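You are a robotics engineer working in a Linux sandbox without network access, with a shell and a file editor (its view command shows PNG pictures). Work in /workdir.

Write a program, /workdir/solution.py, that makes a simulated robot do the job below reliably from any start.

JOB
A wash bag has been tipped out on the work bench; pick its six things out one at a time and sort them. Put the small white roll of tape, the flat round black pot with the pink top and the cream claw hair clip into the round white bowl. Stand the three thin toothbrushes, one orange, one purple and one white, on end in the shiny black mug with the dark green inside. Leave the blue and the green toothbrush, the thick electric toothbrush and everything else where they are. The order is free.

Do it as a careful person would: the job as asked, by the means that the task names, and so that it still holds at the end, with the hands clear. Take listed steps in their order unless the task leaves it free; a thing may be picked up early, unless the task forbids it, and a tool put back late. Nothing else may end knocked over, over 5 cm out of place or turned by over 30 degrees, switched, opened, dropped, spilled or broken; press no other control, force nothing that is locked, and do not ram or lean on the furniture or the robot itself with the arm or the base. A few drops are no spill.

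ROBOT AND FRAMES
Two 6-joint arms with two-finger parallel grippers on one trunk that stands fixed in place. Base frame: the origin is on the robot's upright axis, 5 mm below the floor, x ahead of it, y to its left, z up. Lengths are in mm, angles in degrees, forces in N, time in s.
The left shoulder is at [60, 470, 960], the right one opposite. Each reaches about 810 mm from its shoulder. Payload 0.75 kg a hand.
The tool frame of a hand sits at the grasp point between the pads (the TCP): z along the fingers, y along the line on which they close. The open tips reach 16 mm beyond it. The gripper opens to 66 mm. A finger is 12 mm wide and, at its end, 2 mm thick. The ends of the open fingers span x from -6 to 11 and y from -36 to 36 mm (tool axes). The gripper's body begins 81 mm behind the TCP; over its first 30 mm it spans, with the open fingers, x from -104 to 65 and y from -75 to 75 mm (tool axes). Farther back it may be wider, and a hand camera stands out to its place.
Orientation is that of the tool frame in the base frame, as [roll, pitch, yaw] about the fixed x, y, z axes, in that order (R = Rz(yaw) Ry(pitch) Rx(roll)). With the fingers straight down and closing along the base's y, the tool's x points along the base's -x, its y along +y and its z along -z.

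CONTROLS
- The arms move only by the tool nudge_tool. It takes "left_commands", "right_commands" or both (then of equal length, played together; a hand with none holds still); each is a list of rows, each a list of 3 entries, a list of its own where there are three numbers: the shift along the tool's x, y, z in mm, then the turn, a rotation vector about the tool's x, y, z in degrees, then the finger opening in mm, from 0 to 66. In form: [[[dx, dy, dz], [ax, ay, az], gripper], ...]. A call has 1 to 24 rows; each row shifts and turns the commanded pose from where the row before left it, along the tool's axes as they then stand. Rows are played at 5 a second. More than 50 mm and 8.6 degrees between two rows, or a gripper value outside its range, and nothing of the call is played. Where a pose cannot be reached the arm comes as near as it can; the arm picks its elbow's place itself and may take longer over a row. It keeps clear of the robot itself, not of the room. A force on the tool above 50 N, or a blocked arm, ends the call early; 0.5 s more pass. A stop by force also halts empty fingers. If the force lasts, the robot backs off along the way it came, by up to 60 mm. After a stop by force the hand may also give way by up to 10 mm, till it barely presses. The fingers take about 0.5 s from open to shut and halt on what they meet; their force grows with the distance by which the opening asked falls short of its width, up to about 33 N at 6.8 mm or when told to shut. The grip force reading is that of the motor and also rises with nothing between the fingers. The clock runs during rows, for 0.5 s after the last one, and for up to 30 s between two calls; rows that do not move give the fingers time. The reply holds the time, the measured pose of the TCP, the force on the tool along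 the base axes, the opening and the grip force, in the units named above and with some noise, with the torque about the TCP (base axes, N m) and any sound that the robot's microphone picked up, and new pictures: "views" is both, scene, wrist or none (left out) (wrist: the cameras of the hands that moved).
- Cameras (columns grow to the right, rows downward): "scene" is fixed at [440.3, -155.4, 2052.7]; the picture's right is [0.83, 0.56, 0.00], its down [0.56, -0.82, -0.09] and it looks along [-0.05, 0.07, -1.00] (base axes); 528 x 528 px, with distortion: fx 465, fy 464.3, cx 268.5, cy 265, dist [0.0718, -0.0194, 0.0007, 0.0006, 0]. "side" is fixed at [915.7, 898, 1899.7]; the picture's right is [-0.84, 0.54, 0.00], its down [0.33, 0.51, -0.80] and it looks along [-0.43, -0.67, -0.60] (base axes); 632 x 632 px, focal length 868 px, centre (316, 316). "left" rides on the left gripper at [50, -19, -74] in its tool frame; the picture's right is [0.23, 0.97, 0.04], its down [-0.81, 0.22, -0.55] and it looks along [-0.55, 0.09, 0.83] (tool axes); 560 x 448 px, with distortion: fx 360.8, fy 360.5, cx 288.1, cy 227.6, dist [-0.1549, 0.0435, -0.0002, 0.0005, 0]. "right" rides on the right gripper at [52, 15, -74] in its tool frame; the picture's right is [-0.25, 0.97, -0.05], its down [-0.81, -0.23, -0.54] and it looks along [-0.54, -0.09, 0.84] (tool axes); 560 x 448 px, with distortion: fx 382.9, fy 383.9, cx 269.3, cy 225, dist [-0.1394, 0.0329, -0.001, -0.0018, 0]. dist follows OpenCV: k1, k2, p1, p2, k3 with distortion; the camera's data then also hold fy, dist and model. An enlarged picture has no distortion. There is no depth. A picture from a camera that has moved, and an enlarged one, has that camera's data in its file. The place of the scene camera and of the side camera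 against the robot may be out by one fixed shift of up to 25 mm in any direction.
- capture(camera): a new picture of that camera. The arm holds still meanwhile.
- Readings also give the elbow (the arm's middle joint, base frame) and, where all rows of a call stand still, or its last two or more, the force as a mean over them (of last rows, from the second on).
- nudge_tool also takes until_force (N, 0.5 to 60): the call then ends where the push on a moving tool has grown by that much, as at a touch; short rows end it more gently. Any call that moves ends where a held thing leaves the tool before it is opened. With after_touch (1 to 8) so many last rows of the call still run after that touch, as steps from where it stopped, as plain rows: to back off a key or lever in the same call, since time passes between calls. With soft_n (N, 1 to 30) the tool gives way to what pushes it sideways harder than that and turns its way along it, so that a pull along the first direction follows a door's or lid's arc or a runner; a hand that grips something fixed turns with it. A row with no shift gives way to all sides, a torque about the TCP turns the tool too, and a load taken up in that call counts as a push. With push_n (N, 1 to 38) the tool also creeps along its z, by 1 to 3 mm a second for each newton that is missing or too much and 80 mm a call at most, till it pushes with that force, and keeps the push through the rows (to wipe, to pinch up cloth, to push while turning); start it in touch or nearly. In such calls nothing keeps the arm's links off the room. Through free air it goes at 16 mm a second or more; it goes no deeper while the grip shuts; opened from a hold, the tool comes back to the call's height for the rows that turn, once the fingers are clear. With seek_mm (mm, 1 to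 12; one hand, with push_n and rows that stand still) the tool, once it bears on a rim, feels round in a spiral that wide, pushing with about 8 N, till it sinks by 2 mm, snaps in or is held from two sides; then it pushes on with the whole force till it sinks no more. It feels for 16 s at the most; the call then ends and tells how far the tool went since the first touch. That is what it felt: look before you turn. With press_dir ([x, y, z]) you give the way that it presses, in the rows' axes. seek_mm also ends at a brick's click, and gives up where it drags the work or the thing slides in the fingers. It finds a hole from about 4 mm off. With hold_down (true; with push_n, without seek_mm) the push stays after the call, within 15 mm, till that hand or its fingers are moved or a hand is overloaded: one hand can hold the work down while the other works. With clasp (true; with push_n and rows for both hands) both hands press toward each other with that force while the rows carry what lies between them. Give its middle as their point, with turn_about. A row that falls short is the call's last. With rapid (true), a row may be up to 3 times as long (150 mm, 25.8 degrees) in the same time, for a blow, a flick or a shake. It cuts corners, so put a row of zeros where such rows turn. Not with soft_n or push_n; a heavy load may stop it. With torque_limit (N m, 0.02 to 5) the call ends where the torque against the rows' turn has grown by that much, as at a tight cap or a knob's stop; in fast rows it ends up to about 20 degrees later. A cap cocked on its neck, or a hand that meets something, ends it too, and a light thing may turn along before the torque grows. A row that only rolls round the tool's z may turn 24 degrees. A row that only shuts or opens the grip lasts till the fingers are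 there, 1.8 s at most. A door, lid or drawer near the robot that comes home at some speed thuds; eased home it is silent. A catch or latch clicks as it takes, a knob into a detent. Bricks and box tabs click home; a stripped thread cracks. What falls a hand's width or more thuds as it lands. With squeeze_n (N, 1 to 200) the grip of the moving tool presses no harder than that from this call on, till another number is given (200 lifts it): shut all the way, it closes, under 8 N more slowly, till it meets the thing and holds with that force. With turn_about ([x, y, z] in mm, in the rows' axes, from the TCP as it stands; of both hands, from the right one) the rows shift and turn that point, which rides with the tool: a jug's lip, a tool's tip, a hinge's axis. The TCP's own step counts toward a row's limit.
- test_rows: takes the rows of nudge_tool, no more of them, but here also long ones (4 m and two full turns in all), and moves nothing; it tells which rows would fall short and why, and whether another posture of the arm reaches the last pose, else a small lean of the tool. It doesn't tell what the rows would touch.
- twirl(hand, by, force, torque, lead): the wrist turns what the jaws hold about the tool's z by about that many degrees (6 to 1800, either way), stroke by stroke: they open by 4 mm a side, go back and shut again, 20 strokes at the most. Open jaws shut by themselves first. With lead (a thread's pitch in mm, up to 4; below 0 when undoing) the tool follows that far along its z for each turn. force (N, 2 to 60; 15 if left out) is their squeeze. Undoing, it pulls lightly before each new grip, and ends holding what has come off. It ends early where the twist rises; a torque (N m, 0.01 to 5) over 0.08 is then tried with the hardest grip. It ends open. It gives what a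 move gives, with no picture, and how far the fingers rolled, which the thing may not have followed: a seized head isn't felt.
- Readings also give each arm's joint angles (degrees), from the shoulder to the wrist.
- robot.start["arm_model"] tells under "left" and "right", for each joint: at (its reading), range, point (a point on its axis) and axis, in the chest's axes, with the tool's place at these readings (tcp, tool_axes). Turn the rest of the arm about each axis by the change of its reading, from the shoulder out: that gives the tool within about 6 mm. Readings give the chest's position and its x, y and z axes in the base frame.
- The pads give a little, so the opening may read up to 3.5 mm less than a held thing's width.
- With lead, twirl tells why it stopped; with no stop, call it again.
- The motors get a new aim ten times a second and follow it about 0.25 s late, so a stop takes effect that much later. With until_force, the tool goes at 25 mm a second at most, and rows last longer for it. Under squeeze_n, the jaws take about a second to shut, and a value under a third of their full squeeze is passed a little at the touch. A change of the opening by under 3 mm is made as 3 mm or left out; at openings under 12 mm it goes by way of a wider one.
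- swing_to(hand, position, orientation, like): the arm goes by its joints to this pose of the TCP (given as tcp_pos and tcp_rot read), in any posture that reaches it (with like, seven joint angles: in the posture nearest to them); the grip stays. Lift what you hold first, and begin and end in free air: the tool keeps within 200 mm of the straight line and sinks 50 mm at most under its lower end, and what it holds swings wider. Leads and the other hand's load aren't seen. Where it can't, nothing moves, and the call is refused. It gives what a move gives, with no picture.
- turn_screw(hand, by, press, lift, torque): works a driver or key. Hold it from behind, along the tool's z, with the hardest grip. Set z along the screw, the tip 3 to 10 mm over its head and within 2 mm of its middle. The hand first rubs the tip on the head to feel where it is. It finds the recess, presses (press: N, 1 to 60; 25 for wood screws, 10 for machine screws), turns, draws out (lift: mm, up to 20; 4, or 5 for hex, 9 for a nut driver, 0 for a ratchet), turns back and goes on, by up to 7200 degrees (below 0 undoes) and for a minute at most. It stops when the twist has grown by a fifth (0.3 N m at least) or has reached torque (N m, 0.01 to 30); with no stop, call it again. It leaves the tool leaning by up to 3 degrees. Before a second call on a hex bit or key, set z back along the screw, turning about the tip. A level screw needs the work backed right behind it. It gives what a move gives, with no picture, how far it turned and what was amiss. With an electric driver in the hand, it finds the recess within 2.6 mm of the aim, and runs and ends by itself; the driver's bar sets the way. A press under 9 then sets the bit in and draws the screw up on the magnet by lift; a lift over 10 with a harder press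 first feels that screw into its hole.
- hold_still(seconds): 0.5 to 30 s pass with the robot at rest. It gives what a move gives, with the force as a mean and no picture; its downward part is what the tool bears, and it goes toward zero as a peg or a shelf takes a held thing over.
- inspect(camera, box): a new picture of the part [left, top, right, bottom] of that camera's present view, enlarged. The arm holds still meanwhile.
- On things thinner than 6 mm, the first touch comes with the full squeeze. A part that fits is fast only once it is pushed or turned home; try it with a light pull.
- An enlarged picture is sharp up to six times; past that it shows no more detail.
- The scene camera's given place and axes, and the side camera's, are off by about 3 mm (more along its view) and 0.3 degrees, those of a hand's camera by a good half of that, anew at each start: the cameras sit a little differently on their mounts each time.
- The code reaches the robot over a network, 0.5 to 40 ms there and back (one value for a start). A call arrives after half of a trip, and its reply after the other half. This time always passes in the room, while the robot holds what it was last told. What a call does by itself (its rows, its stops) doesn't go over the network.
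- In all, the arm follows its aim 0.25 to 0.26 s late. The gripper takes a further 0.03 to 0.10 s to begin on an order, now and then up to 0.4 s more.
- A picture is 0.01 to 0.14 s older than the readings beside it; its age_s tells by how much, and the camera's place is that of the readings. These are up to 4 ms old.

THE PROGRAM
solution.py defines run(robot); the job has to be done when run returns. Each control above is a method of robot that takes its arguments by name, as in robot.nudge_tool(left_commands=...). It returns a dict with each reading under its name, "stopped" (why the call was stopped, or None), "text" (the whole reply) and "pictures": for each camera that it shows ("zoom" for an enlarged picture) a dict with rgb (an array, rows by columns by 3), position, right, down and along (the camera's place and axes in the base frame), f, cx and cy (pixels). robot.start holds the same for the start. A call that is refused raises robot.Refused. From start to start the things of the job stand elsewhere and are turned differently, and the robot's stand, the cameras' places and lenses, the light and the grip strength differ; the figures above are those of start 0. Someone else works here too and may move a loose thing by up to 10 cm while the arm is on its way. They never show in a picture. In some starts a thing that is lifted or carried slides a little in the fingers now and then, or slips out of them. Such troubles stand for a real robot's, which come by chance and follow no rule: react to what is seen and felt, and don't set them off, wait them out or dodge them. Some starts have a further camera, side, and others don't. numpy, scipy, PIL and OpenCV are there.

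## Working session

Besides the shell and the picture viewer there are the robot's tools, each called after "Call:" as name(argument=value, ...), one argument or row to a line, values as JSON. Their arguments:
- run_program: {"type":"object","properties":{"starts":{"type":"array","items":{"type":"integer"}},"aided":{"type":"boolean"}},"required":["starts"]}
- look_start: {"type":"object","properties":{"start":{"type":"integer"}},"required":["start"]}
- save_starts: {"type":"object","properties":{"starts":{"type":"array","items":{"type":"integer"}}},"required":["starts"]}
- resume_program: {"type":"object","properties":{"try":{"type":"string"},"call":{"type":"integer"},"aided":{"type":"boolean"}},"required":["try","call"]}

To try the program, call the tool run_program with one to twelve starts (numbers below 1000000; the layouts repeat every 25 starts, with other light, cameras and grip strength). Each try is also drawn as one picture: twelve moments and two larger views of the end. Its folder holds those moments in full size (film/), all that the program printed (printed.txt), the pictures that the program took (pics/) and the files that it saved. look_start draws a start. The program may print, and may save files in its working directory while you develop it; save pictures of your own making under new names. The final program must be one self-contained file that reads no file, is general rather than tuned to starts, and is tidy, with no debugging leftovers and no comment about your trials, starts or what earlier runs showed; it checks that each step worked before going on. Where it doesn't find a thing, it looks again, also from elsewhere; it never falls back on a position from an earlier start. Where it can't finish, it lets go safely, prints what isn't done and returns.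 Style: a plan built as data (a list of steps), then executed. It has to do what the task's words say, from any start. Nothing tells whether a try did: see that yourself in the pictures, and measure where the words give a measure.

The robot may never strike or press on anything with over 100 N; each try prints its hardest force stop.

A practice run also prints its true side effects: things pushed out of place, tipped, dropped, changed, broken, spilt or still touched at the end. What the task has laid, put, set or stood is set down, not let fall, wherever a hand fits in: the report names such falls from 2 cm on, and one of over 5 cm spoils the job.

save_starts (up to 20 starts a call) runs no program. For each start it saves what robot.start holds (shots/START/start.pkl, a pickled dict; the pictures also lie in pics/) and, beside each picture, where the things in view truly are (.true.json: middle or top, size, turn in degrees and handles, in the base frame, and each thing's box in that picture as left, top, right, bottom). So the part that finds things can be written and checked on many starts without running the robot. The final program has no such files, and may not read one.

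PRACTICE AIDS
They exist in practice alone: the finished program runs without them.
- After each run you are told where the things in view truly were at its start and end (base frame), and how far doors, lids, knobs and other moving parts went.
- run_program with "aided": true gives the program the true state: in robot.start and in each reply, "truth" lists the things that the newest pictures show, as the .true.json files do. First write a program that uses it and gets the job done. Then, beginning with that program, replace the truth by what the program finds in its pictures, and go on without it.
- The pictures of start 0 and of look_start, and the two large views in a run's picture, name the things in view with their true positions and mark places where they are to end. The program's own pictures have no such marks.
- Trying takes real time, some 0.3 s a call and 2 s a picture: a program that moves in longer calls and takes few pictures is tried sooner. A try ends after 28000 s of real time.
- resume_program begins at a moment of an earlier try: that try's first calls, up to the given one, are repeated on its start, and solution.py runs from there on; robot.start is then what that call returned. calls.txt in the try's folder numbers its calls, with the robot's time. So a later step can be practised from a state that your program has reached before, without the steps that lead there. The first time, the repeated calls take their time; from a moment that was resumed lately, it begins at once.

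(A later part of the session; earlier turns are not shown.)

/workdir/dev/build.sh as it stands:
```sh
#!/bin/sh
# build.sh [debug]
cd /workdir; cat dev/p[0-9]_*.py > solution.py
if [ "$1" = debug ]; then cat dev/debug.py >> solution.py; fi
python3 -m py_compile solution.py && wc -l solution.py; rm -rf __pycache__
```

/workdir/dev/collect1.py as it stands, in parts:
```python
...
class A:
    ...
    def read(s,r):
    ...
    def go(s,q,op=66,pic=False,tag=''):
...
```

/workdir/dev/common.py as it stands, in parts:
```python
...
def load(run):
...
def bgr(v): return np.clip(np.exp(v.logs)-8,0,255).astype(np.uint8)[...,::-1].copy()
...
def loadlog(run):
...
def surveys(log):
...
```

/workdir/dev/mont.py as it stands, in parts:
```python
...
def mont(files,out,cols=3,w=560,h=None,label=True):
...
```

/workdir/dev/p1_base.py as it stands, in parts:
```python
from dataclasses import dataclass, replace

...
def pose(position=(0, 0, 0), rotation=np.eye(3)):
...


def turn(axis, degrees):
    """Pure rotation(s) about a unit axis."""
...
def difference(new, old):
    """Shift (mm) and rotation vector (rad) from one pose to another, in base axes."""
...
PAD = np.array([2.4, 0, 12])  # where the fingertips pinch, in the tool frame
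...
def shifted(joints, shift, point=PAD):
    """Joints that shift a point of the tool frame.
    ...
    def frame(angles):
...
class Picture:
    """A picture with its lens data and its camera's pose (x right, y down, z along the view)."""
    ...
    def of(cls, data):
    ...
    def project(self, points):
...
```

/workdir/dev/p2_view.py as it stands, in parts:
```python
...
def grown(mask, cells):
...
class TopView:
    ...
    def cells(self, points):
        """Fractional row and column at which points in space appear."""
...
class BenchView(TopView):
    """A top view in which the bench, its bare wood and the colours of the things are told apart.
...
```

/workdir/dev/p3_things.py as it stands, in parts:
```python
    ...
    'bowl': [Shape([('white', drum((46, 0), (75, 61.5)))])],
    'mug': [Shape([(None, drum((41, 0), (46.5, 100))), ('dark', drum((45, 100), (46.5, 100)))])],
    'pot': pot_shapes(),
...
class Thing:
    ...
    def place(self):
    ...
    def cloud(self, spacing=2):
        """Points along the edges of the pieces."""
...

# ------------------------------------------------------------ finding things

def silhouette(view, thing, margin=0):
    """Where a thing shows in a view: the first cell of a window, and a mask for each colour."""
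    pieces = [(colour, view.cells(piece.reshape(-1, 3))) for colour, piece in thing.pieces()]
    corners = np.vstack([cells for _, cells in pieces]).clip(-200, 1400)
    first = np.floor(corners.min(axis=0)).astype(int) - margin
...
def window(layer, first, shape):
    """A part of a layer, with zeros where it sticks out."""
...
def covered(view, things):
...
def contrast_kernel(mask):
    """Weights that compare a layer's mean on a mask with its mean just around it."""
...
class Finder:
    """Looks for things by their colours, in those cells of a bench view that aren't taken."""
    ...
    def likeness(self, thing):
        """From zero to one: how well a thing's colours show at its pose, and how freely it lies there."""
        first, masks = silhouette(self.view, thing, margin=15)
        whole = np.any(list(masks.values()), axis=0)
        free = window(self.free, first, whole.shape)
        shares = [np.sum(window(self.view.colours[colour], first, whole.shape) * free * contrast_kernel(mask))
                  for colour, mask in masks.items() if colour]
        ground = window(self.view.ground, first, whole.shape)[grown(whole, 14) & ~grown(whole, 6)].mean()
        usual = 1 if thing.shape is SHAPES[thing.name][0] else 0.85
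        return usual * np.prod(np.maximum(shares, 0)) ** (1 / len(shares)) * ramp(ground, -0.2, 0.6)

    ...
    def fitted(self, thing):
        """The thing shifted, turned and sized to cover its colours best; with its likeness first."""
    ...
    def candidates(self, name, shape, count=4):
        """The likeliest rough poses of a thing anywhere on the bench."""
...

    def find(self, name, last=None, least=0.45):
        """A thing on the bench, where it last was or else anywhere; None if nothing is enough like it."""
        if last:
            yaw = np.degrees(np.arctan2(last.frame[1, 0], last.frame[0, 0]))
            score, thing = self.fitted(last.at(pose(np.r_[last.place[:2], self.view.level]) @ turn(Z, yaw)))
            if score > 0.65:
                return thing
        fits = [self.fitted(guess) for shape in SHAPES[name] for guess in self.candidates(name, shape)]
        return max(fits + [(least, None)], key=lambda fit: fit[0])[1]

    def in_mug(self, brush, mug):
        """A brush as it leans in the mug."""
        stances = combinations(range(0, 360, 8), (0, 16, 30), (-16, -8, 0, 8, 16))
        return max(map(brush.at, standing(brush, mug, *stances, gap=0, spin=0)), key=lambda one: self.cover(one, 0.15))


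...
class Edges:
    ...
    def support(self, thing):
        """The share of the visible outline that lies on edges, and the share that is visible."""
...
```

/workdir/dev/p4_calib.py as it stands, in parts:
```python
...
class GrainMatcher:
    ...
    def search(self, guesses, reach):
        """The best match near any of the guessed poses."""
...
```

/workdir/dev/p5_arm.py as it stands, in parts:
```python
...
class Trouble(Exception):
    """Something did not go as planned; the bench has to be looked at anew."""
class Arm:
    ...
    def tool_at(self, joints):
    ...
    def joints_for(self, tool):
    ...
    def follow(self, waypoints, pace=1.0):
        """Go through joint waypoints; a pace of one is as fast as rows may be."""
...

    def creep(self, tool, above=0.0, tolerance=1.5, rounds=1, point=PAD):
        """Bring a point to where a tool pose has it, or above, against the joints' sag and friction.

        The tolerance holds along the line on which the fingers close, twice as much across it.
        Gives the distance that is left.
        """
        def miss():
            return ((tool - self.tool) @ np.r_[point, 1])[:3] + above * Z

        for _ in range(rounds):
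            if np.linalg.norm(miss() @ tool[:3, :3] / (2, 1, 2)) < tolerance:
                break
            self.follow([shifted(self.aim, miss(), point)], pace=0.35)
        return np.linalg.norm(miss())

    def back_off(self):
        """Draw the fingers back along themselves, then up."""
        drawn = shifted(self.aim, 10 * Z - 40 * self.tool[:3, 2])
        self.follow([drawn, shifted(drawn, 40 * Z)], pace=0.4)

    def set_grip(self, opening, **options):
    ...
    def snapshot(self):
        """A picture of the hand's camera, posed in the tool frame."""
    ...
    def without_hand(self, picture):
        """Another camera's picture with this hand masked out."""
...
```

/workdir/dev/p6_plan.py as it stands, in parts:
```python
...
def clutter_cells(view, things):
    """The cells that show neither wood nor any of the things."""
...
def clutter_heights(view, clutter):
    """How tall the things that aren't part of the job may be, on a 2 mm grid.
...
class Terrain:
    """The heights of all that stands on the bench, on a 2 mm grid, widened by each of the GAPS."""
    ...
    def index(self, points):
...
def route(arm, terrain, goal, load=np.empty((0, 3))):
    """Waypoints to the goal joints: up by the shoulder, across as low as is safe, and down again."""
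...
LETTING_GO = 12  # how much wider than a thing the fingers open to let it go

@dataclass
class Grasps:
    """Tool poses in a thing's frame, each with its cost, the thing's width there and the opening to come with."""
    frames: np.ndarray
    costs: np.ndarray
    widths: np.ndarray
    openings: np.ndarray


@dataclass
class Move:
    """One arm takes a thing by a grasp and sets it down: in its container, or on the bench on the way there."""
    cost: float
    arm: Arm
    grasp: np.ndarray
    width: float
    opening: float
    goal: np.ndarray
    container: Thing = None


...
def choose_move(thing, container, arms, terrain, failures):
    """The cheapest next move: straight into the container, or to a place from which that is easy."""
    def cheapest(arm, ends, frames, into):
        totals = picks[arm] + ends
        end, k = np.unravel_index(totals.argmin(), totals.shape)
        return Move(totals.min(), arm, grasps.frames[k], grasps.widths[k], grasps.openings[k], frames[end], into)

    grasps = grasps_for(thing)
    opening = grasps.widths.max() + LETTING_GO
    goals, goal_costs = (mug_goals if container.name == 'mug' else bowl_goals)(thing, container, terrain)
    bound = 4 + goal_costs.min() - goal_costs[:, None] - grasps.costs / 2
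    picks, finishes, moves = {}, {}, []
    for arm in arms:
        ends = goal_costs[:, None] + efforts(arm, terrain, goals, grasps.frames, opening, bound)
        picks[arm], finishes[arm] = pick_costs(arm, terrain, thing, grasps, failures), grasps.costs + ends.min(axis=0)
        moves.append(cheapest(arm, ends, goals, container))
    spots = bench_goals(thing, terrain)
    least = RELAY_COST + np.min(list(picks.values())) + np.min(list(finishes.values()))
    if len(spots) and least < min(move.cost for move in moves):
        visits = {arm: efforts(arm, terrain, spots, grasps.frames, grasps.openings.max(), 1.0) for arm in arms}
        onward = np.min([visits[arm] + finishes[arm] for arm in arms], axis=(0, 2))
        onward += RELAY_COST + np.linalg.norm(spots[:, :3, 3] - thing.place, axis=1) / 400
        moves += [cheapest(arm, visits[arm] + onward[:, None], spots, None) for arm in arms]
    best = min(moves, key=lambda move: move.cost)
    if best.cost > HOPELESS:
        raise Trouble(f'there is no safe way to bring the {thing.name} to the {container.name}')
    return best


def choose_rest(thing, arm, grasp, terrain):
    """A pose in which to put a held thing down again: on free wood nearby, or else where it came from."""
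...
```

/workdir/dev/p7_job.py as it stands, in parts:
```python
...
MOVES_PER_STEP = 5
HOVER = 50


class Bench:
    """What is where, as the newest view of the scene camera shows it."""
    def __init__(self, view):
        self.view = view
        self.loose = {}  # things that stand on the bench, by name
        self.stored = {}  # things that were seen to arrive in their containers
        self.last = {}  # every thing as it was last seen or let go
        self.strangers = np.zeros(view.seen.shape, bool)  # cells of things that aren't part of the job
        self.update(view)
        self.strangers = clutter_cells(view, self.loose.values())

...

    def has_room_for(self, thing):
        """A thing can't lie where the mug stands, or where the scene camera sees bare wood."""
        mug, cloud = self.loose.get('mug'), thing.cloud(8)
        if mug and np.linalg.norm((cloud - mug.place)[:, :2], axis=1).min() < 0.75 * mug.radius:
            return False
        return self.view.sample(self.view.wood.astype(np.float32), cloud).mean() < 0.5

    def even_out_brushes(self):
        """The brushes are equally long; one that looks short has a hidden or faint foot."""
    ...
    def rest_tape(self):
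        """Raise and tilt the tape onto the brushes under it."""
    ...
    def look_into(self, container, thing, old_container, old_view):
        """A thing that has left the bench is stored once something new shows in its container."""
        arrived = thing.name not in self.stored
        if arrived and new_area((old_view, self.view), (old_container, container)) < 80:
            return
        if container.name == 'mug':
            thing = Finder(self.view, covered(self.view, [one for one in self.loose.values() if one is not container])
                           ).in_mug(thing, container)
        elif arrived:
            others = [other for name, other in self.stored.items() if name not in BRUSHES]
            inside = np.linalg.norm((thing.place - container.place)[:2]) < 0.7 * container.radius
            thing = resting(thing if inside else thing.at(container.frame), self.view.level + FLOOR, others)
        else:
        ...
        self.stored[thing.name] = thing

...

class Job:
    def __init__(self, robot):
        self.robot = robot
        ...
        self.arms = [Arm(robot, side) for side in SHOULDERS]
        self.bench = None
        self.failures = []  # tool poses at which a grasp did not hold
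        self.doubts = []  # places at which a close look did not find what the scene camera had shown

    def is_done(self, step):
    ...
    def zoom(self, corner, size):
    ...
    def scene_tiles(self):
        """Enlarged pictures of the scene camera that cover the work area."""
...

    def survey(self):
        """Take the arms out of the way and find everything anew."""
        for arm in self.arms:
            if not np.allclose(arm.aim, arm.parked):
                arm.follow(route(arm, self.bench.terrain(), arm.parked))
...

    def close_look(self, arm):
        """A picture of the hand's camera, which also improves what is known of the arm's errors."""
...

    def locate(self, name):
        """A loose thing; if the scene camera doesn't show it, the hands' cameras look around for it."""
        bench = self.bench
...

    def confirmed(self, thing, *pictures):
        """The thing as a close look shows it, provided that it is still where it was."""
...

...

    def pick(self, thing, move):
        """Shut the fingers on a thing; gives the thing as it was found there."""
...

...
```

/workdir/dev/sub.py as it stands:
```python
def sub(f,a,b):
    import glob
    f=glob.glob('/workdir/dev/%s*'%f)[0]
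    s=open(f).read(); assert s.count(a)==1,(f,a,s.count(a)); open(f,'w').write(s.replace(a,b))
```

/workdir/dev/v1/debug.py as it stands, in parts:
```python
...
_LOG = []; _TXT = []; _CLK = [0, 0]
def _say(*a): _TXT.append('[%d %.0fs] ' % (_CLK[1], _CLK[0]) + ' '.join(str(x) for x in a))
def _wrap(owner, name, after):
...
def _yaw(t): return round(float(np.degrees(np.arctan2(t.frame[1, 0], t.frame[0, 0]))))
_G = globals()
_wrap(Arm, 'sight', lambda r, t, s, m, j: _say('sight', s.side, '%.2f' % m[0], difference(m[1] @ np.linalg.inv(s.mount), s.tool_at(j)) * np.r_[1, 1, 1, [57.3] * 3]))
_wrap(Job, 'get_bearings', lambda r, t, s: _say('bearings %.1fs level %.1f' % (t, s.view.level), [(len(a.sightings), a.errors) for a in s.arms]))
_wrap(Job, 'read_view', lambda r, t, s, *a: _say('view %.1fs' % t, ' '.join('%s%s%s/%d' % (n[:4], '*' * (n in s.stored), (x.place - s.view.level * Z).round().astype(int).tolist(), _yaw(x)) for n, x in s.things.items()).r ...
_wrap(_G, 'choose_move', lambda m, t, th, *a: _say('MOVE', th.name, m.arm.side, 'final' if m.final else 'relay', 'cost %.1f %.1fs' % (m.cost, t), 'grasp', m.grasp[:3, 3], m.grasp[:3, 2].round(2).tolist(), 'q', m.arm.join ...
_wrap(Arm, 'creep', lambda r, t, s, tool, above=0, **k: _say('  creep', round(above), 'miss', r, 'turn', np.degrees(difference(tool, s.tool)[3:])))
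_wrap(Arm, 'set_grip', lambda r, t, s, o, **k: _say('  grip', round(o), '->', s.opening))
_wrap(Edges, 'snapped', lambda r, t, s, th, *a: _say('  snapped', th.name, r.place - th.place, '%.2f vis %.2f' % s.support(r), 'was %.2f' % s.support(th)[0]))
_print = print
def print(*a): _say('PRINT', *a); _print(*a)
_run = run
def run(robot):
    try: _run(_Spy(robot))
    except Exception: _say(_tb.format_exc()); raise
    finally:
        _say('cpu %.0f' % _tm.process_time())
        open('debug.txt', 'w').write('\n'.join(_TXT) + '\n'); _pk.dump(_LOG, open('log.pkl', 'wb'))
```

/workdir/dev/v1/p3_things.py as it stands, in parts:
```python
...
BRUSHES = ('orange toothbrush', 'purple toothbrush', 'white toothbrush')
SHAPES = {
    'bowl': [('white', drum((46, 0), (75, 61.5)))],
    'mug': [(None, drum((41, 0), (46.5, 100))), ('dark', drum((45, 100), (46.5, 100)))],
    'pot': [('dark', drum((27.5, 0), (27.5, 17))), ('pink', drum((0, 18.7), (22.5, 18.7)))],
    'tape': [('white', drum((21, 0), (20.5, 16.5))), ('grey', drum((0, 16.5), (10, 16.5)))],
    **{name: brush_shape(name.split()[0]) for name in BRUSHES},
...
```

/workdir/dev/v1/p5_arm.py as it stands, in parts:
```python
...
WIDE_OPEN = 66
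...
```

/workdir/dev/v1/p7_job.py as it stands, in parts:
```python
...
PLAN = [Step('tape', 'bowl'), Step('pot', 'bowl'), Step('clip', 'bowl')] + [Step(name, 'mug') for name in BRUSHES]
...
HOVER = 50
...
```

```bash
cd /workdir && python3 - <<'E'
exec(open('dev/sub.py').read())
def between(f,a,b,new):
    import glob
    f=glob.glob('/workdir/dev/%s*'%f)[0]; s=open(f).read(); i=s.index(a); j=s.index(b,i) if b else len(s); open(f,'w').write(s[:i]+new+s[j:])
open('dev/sub.py','a').write('''
def between(f,a,b,new):
    import glob
    f=glob.glob('/workdir/dev/%s*'%f)[0]; s=open(f).read(); i=s.index(a); j=s.index(b,i) if b else len(s); open(f,'w').write(s[:i]+new+s[j:])
''')
sub('p1','import dataclass, replace','import astuple, dataclass, replace')
between('p3','    def find(self','    def in_mug','''    def find(self, name, last, lenient):
        """A thing on the bench, where it last was or else anywhere; None if nothing is enough like it.

        A lenient search also takes a poor likeness, and a thing that lies on an unusual face.
        """
        if last:
            yaw = np.degrees(np.arctan2(last.frame[1, 0], last.frame[0, 0]))
            score, thing = self.fitted(last.at(pose(np.r_[last.place[:2], self.view.level]) @ turn(Z, yaw)))
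            if score > GOOD_LIKENESS:
                return thing
        shapes, least = (SHAPES[name], POOR_LIKENESS) if lenient else (SHAPES[name][:1], GOOD_LIKENESS)
        fits = [self.fitted(guess) for shape in shapes for guess in self.candidates(name, shape)]
        return max(fits + [(least, None)], key=lambda fit: fit[0])[1]

''')
sub('p3','''finding things

''','''finding things

GOOD_LIKENESS, POOR_LIKENESS = 0.65, 0.45


''')
sub('p7','''HOVER = 50
''','''HOVER = 50
SQUEEZES = {'clip': 9}  # a harder grip would force its jaws open
''')
between('p7','        self.strangers = clutter_cells','    def has_room_for','''        self.strangers = grown(clutter_cells(view, self.things()), 6)

    def things(self, without=None):
        return [thing for name, thing in {**self.loose, **self.stored}.items() if name != without]

    def terrain(self, without=None):
        return Terrain(self.view, self.clutter, self.things(without))

    def update(self, view):
        old_view, before = self.view, dict(self.last)
        self.view, self.loose = view, {}
        self.strangers &= ~view.wood
        for name in SHAPES:
            if name not in self.stored:
                self.look_for(name, view, lenient=name in ('bowl', 'mug'))
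        for step in PLAN:
            if step.thing in before.keys() - self.loose and step.container in before.keys() & self.loose:
                self.look_into(self.loose[step.container], before[step.thing], before[step.container], old_view)
        for name in sorted(SHAPES, key=lambda name: name in self.stored):
            if name not in self.loose:
                self.look_for(name, view, lenient=name not in self.stored)
        self.even_out_brushes()
        self.rest_tape()
        self.last.update({**self.loose, **self.stored})
        self.clutter = clutter_heights(view, clutter_cells(view, self.things()))

    def look_for(self, name, view, lenient=False):
        """Note a thing as loose if a view shows it on the bench."""
        taken = grown(covered(view, self.things(without=name)), 1) | (self.strangers & (name in self.last))
        thing = Finder(view, taken).find(name, self.last.get(name), lenient)
        if thing and self.has_room_for(thing):
            self.loose[name] = self.last[name] = thing
            self.stored.pop(name, None)

''')
sub('p7','''            thing = Finder(self.view, covered(self.view, [one for one in self.loose.values() if one is not container])
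                           ).in_mug(thing, container)
''','''            lying = [other for other in self.loose.values() if other is not container]
            thing = Finder(self.view, covered(self.view, lying) | self.strangers).in_mug(thing, container)
''')
sub('p7','''        self.bench = None
''','''        self.bench = None
        self.load = None
''')
between('p7','    def survey(self)','    def close_look','''    def survey(self):
        self.bench.update(BenchView(self.scene_tiles(), self.bench.view.level, self.bench.view.bench))

''')
between('p7','    def locate(self','    def confirmed','''    def look_around(self, name):
        """Look with the hands' cameras for a thing that the scene camera doesn't show."""
        bench = self.bench
        for arm in self.arms:
            arm.grip = WIDE_OPEN
            for joints in arm.lookouts:
                if name not in bench.loose:
                    arm.follow([joints])
                    bench.look_for(name, BenchView([self.close_look(arm)], bench.view.level, bench.view.bench))
            self.clear_hands()

''')
sub('p7','''class Job:
''','''@dataclass
class Load:
    """A held thing, posed where it was taken, and the tool's pose in its frame."""
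    arm: Arm
    thing: Thing
    grasp: np.ndarray


class Job:
''')
between('p7','    def pick(self','','''    def pick(self, move):
        """Take a move's thing and lift it."""
        arm = move.arm
        arm.grip = move.opening
        hover = shifted(arm.joints_for(move.thing.frame @ move.grasp), HOVER * Z)
        arm.follow(route(arm, self.bench.terrain(), hover))
        thing = self.confirmed(move.thing, self.close_look(arm))
        tool = thing.frame @ move.grasp
        over_top = thing.place[2] + thing.height + 8 - (tool @ pose(PAD))[2, 3]
        arm.creep(tool, over_top, tolerance=min((move.opening - move.width) / 8, 1.5), rounds=4)
        arm.creep(tool, above=4)
        arm.creep(tool, tolerance=1.2, rounds=3)
        if np.linalg.norm(arm.miss(tool)) > 7:
            raise Trouble(f'the fingers did not get down beside the {thing.name}')
        self.load = Load(arm, thing, move.grasp)
        arm.set_grip(0, squeeze_n=SQUEEZES.get(thing.name, 200))
        if not EMPTY_GRIP < arm.opening < move.opening - 2:
            self.let_go(move.opening)
            raise Trouble(f'the fingers did not close on the {thing.name}')
        self.load.grasp = move.grasp @ pose(-arm.miss(tool) @ tool[:3, :3] * (1, 0, 1))
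        arm.follow([shifted(arm.aim, HOVER * Z)], pace=0.3)

    def put(self, goal, container=None):
        """Carry the load over a goal, set it down there and let go."""
        arm, thing, tool = self.load.arm, self.load.thing, goal @ self.load.grasp
        held, width = thing.at(np.linalg.inv(self.load.grasp)), arm.opening
        on_end = container is not None and thing.name in BRUSHES
        point = held.frame[:3] @ (-held.radius, 0, 4.5, 1) if on_end else PAD
        above = container.height + (40 if on_end else 20) if container else HOVER
        hover = shifted(arm.joints_for(tool), above * Z, point)
        arm.follow(route(arm, self.bench.terrain(without=thing.name), hover, held.cloud(15)[::3]), pace=0.8)
        if arm.opening < (width - 2 if on_end else EMPTY_GRIP):
            raise Trouble(f'the {thing.name} has slipped in the fingers')
        if container:
            corner = self.scene.project(container.place + container.height * Z) - 50
            self.confirmed(container, self.close_look(arm), arm.without_hand(self.zoom(corner, 100)))
        arm.creep(tool, above - 18, tolerance=3, rounds=2, point=point)
        for height in np.arange(10, above - 30, 40)[::-1]:
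            arm.creep(tool, height, point=point)
        attempt(lambda: arm.creep(tool, rounds=2, point=point))
        if container and np.linalg.norm(arm.miss(tool, point)) > 15:
            raise Trouble(f'the {thing.name} did not get down into the {container.name}')
        self.bench.last[thing.name] = thing.at(arm.tool @ held.frame)
        self.let_go(arm.opening + LETTING_GO)

    def let_go(self, opening):
        arm = self.load.arm
        arm.set_grip(opening)
        self.load = None
        arm.back_off()

    def make(self, move):
        self.pick(move)
        self.put(move.goal, move.container)

    def clear_hands(self):
        """Set down whatever is still held, and take the arms out of the way."""
        if self.load:
            arm, thing = self.load.arm, self.load.thing
            arm.set_grip(0)
            if arm.opening > EMPTY_GRIP:
                self.put(choose_rest(thing, arm, self.load.grasp, self.bench.terrain(without=thing.name)))
            self.load = None
        for arm in self.arms:
            if not np.allclose(arm.aim, arm.parked):
                arm.follow(route(arm, self.bench.terrain(), arm.parked))

    def next_move(self, step):
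        """The move that brings a step's thing into its container or nearer to it, if there is one."""
        for name in (step.thing, step.container):
            if name not in self.bench.loose:
                attempt(lambda: self.look_around(name))
            if name not in self.bench.loose:
                print(f'the {name} is not in sight')
                return None
        return choose_move(self.bench.loose[step.thing], self.bench.loose[step.container], self.arms,
                           self.bench.terrain(without=step.thing), self.failures)

    def carry_out(self, step):
        """Work on a step till a fresh view shows it done, or no move is left."""
        for _ in range(MOVES_PER_STEP):
            if self.is_done(step):
                return
            move = self.next_move(step)
            if move and not attempt(lambda: self.make(move)):
                self.failures.append(move.thing.frame @ move.grasp)
            insist(self.clear_hands)
            self.survey()
            if not move:
                return


def attempt(action):
    """Do something and tell whether it went without trouble."""
    try:
        action()
    except Trouble as trouble:
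        print(trouble)
        return False
    return True


def insist(action):
    """Do something without which the job can't go on; the trouble of the last try is passed on."""
    if not any(attempt(action) for _ in range(3)):
        action()


def run(robot):
    job = Job(robot)
    try:
        insist(job.get_bearings)
        for step in PLAN * PASSES:
            job.carry_out(step)
    except (Trouble, robot.Refused) as trouble:
        print(f'giving up: {trouble}')
    for step in PLAN:
        if not job.is_done(step):
            print(f'not done: the {step.thing} is not in the {step.container}')
''')
sub('p7','''        self.doubts = []  # places at which a close look did not find what the scene camera had shown
''','''        self.doubts = []  # places where a close look did not show what was expected
''')
sub('p7','tool poses at which a grasp did not hold','tool poses of the grasps that led to trouble')
between('p5','    def creep(','    def back_off','''    def miss(self, tool, point=PAD):
        """The shift that would bring a point of the hand to where a tool pose has it."""
        return (tool - self.tool)[:3] @ np.r_[point, 1]

    def creep(self, tool, above=0.0, tolerance=1.5, rounds=1, point=PAD):
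        """Bring a point to where a tool pose has it, or above, against the joints' sag and friction.

        The tolerance holds along the line on which the fingers close; across it is twice as wide.
        """
        for _ in range(rounds):
            shift = self.miss(tool, point) + above * Z
            if np.linalg.norm(shift @ tool[:3, :3] / (2, 1, 2)) > tolerance:
                self.follow([shifted(self.aim, shift, point)], pace=0.35)

''')
sub('p6','''    arm: Arm
    grasp: np.ndarray
''','''    arm: Arm
    thing: Thing
    grasp: np.ndarray
''')
sub('p6','''Move(totals.min(), arm, grasps.frames[k], grasps.widths[k], grasps.openings[k], frames[end], into)''','''Move(totals.min(), arm, thing, grasps.frames[k], grasps.widths[k], grasps.openings[k], frames[end], into)''')
sub('p6','''        raise Trouble(f'there is no safe way to bring the {thing.name} to the {container.name}')
''','''        print(f'there is no safe way to bring the {thing.name} to the {container.name}')
        return None
''')
# debug hooks
between('debug','_G = globals()','_print = print','''_G = globals()
_wrap(Arm, 'sight', lambda r, t, s, m, j, **k: _say('sight', s.side, r, '%.2f' % m[0], difference(m[1] @ np.linalg.inv(s.mount), s.tool_at(j)) * np.r_[1, 1, 1, [57.3] * 3]))
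_wrap(Job, 'get_bearings', lambda r, t, s: _say('bearings %.1fs level %.1f' % (t, s.bench.view.level), [(len(a.sightings), a.errors) for a in s.arms]))
def _tdump(x): return (x.name, [sh is x.shape for sh in SHAPES[x.name]].index(True), x.frame, x.scale)
def _upd(r, t, s, *a):
    _say('view %.1fs' % t, ' '.join('%s%s%s%s/%d' % (x.name[:4], '*' * (x.name in s.stored), '~' * _tdump(x)[1], (x.place - s.view.level * Z).round().astype(int).tolist(), _yaw(x)) for x in s.things()).replace(', ', ','))
    _LOG[-1][2]['things'] = [_tdump(x) for x in s.things()]; _LOG[-1][2]['level'] = s.view.level
_wrap(Bench, 'update', _upd)
_wrap(_G, 'new_area', lambda r, t, v, c: _say('  new_area', c[0].name, r))
_wrap(_G, 'choose_move', lambda m, t, th, *a: m and _say('MOVE', th.name, m.arm.side, 'final' if m.container else 'relay', 'cost %.1f %.1fs' % (m.cost, t), 'grasp', (m.grasp @ pose(PAD))[:3, 3], m.grasp[:3, 2].round(2).tolist(), 'open %.0f' % m.opening, 'q', m.arm.joints_for(th.frame @ m.grasp).round(), m.arm.joints_for(m.goal @ m.grasp).round(), 'goal', m.goal[:3, 3].round()))
_wrap(Arm, 'creep', lambda r, t, s, tool, above=0, point=PAD, **k: _say('  creep', round(above), 'miss', s.miss(tool, point) + above * Z, 'turn', np.degrees(difference(tool, s.tool)[3:])))
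_wrap(Arm, 'set_grip', lambda r, t, s, o, **k: _say('  grip', round(o), '->', s.opening))
_wrap(Edges, 'snapped', lambda r, t, s, th, *a: _say('  snapped', th.name, r.place - th.place, '%.2f vis %.2f' % s.support(r), 'was %.2f' % s.support(th)[0]))
_JOB = []
_wrap(Job, '__init__', lambda r, t, s, *a: _JOB.append(s))
def _snap(r, t, s):
    l = _JOB[0].load
    _LOG[-1][2]['state'] = dict(side=s.side, tool=s.tool, mount=s.mount, load=l and (_tdump(l.thing), l.grasp))
_wrap(Arm, 'snapshot', _snap)
_PEEK = True
def _peek(r, t, s, w, **k):
    if _PEEK and _JOB[0].load and len(w) == 3: s.snapshot()
_wrap(Arm, 'follow', _peek)
_wrap(Arm, 'set_grip', lambda r, t, s, o, **k: _PEEK and k and s.snapshot())
''')
E
sh dev/build.sh debug; cat > dev/t20.py <<'E'
# replay Bench over the surveys of a logged run
exec(open('/workdir/dev/common.py').read())
_na=new_area
def new_area(v,c):
    r=_na(v,c); print('   new',c[0].name,r); return r
ims=[]
for run in sys.argv[1:]:
    log=loadlog(run); level=float(re.search(r'level ([\d.]+)',open(f'/workdir/runs/{run}/debug.txt').read()).group(1))
    b=None; print(run)
    for i,rs in surveys(log):
        t=time.time(); tiles=[Picture.of(r['pictures']['zoom']) for r in rs]
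        if b is None: b=Bench(BenchView(tiles,level))
        else:
            old,ol=b.view,dict(b.loose)
            b.update(BenchView(tiles,level,b.view.bench)); print('   all',[_na((old,b.view),(ol[n],b.loose[n])) for n in('bowl','mug')],end='')
        print(i,'%.1fs'%(time.time()-t),' '.join(x.name[:2]+'*'*(x.name in b.stored)+'~'*(x.shape is not SHAPES[x.name][0]) for x in b.things()))
    im=bgr(b.view)
    for x in b.things():
        cs,_=cv2.findContours(covered(b.view,[x]).astype(np.uint8),0,1); cv2.drawContours(im,cs,-1,(0,255,0),1)
    c=b.view.cells(b.loose['mug'].place+100*Z).astype(int); ims.append(window(im,c-120,(240,240)))
mont(ims,'/tmp/a.png',4,400,400)
E
OMP_NUM_THREADS=1 python3 dev/t20.py 008_start1 008_start4 008_start2 008_start8 | sed 's/np.int64//g'
```

```text
1494 solution.py
008_start1
9 4.7s bo mu po ta or pu wh cl
   new bowl 2196
   all [(2196), (1)]47 0.9s bo mu po or pu wh cl ta*
   new bowl 3811
   all [(3811), (0)]69 0.8s bo mu or pu wh cl ta* po*
   new bowl 1337
   all [(1337), (0)]94 1.1s bo mu or pu wh ta* po* cl*
   new mug 2242
   all [(0), (2242)]119 3.1s bo mu pu wh ta* po* cl* or*
   all [(0), (0)]141 3.1s bo mu pu wh ta* po* cl* or*
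   new mug 2027
   all [(0), (2027)]165 4.1s bo mu wh ta* po* cl* or* pu*
   all [(0), (568)]190 4.2s bo mu wh ta* po* cl* or* pu*
   new mug 2408
   all [(0), (2408)]212 5.3s bo mu ta* po* cl* or* pu* wh*
008_start4
9 4.8s bo mu po ta or pu wh cl
   new bowl 1891
   all [(1891), (0)]49 0.9s bo mu po or pu wh cl ta*
   new bowl 5821
   all [(5821), (0)]77 0.9s bo mu or pu wh cl ta* po*
   new bowl 2164
   all [(2164), (0)]100 1.1s bo mu or pu wh ta* po* cl*
   new mug 3927
   all [(0), (3927)]123 3.1s bo mu pu wh ta* po* cl* or*
   new mug 3409
   all [(0), (3409)]146 4.3s bo mu wh ta* po* cl* or* pu*
   all [(0), (0)]170 4.8s bo mu wh ta* po* cl* or* pu*
   new mug 5580
   all [(0), (5580)]193 5.8s bo mu ta* po* cl* or* pu* wh*
008_start2
11 5.0s bo mu po ta or pu wh cl
   all [(0), (2)]51 0.9s bo mu po ta or pu wh cl
   new bowl 1843
   all [(1843), (0)]78 1.0s bo mu po or pu wh cl ta*
   all [(0), (0)]100 0.9s bo mu po or pu wh cl ta*
   new bowl 4950
   all [(4950), (0)]126 0.9s bo mu or pu wh cl ta* po*
   new bowl 2133
   all [(2133), (0)]150 1.1s bo mu or pu wh ta* po* cl*
   new mug 4179
   all [(0), (4179)]175 3.0s bo mu pu wh ta* po* cl* or*
   new mug 2929
   all [(0), (2929)]199 4.1s bo mu wh ta* po* cl* or* pu*
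   all [(0), (0)]224 4.5s bo mu wh ta* po* cl* or* pu*
   new mug 3439
   all [(0), (3439)]251 5.5s bo mu ta* po* cl* or* pu* wh*
008_start8
12 5.0s bo mu po ta or pu wh cl
   new bowl 2377
   all [(2377), (23)]52 1.0s bo mu po or pu wh cl ta*
   new bowl 4347
   all [(4347), (29)]79 1.0s bo mu or pu wh cl ta* po*
   all [(0), (134)]94 1.3s bo mu or pu wh cl ta* po*
   all [(0), (44)]120 1.3s bo mu or pu wh cl ta* po*
   new bowl 2593
   all [(2593), (4)]149 1.3s bo mu or pu wh ta* po* cl*
   all [(0), (15)]176 2.1s bo mu or pu wh ta* po* cl*
   new mug 2395
   all [(0), (2395)]202 3.3s bo mu pu wh ta* po* cl* or*
   all [(2), (19)]229 3.2s bo mu pu wh ta* po* cl* or*
   new mug 2663
   all [(0), (2663)]256 4.6s bo mu wh ta* po* cl* or* pu*
   all [(0), (12)]281 4.8s bo mu wh ta* po* cl* or* pu*Traceback (most recent call last):
  File "/workdir/dev/t20.py", line 15, in <module>
    b.update(BenchView(tiles,level,b.view.bench)); print('   all',[_na((old,b.view),(ol[n],b.loose[n])) for n in('bowl','mug')],end='')
                                                                                           ~~~~~~~^^^
KeyError: 'mug'
```

View /tmp/a.png

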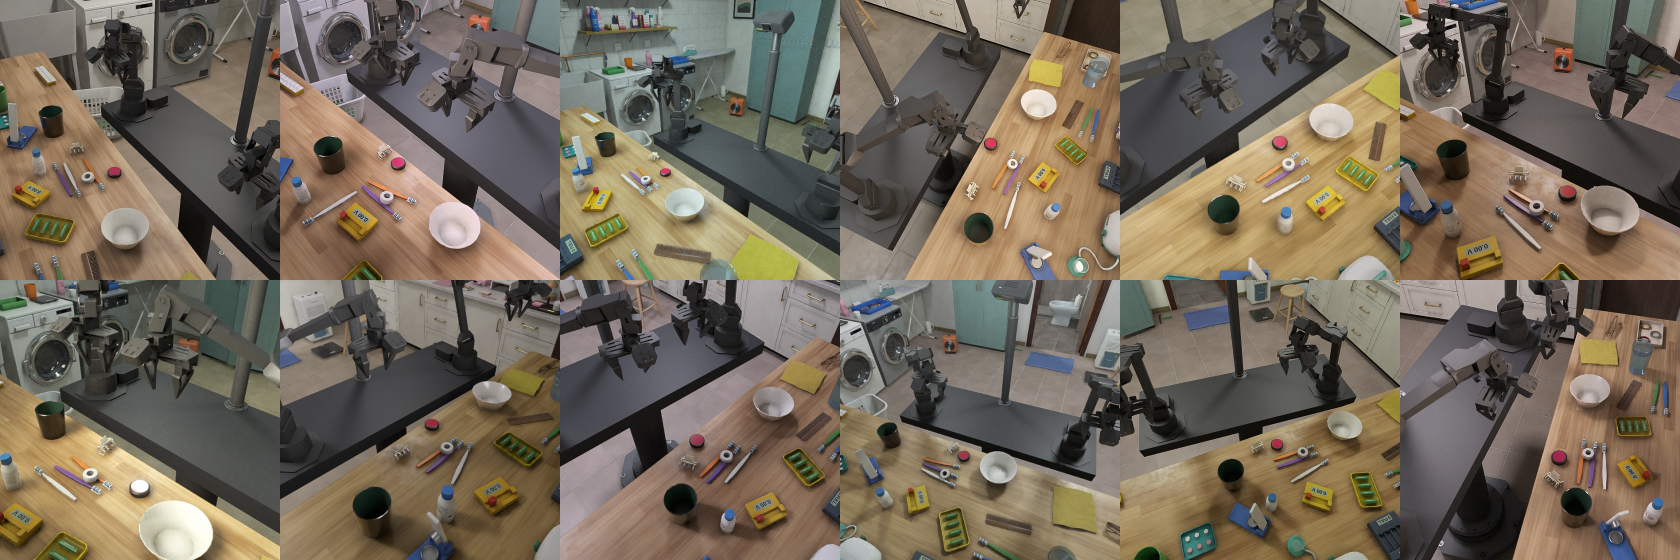

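```bash
cd /workdir && python3 - <<'E'
exec(open('dev/sub.py').read())
sub('p3','''* free * contrast_kernel(mask))
                  for colour, mask in masks.items() if colour]''','''* free * contrast_kernel(mask))
                  / max(free[mask].mean(), 0.7) for colour, mask in masks.items() if colour]''')
sub('p7','(old_container, container)) < 80:','(old_container, container)) < 600:')
E
sh dev/build.sh debug; OMP_NUM_THREADS=1 python3 dev/t20.py 008_start1 008_start4 008_start2 008_start8 | sed 's/np.int64//g' | tail -4
```

```text
1494 solution.py
   all [(0), (2663)]256 4.2s bo mu wh ta* po* cl* or* pu*
   all [(0), (12)]281 4.4s bo mu wh ta* po* cl* or* pu*
   new mug 1845
   all [(2), (1845)]307 5.5s bo mu ta* po* cl* or* pu* wh*
```

View /tmp/a.png

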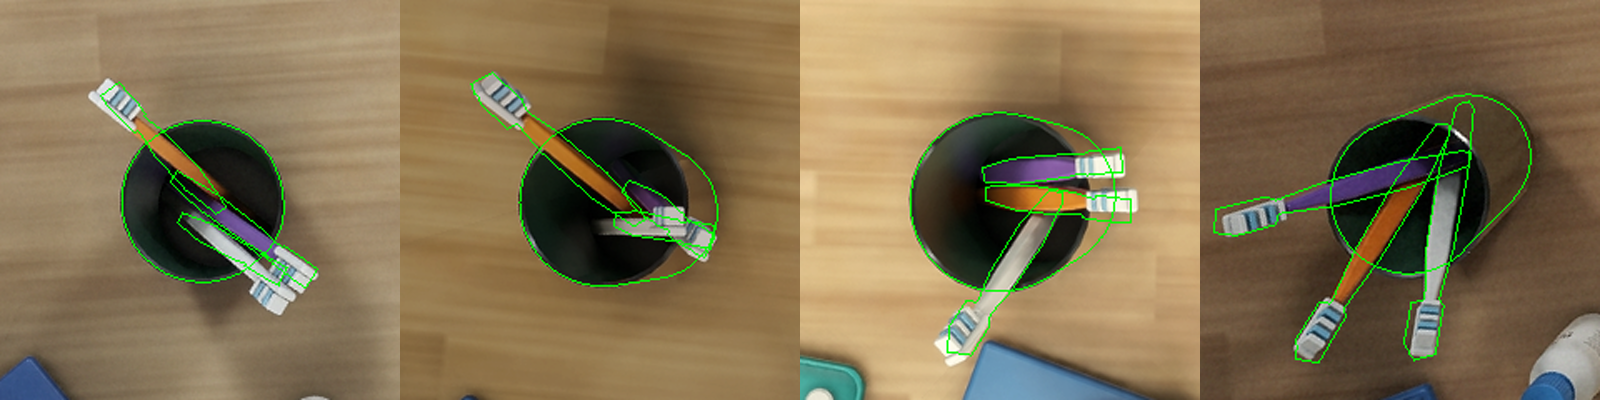

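```bash
cd /workdir
sed -i 's/drum((41, 0), (46.5, 100))/drum((39, 0), (46.5, 100))/' dev/p3_things.py; sh dev/build.sh debug
```

```text
1494 solution.py
```

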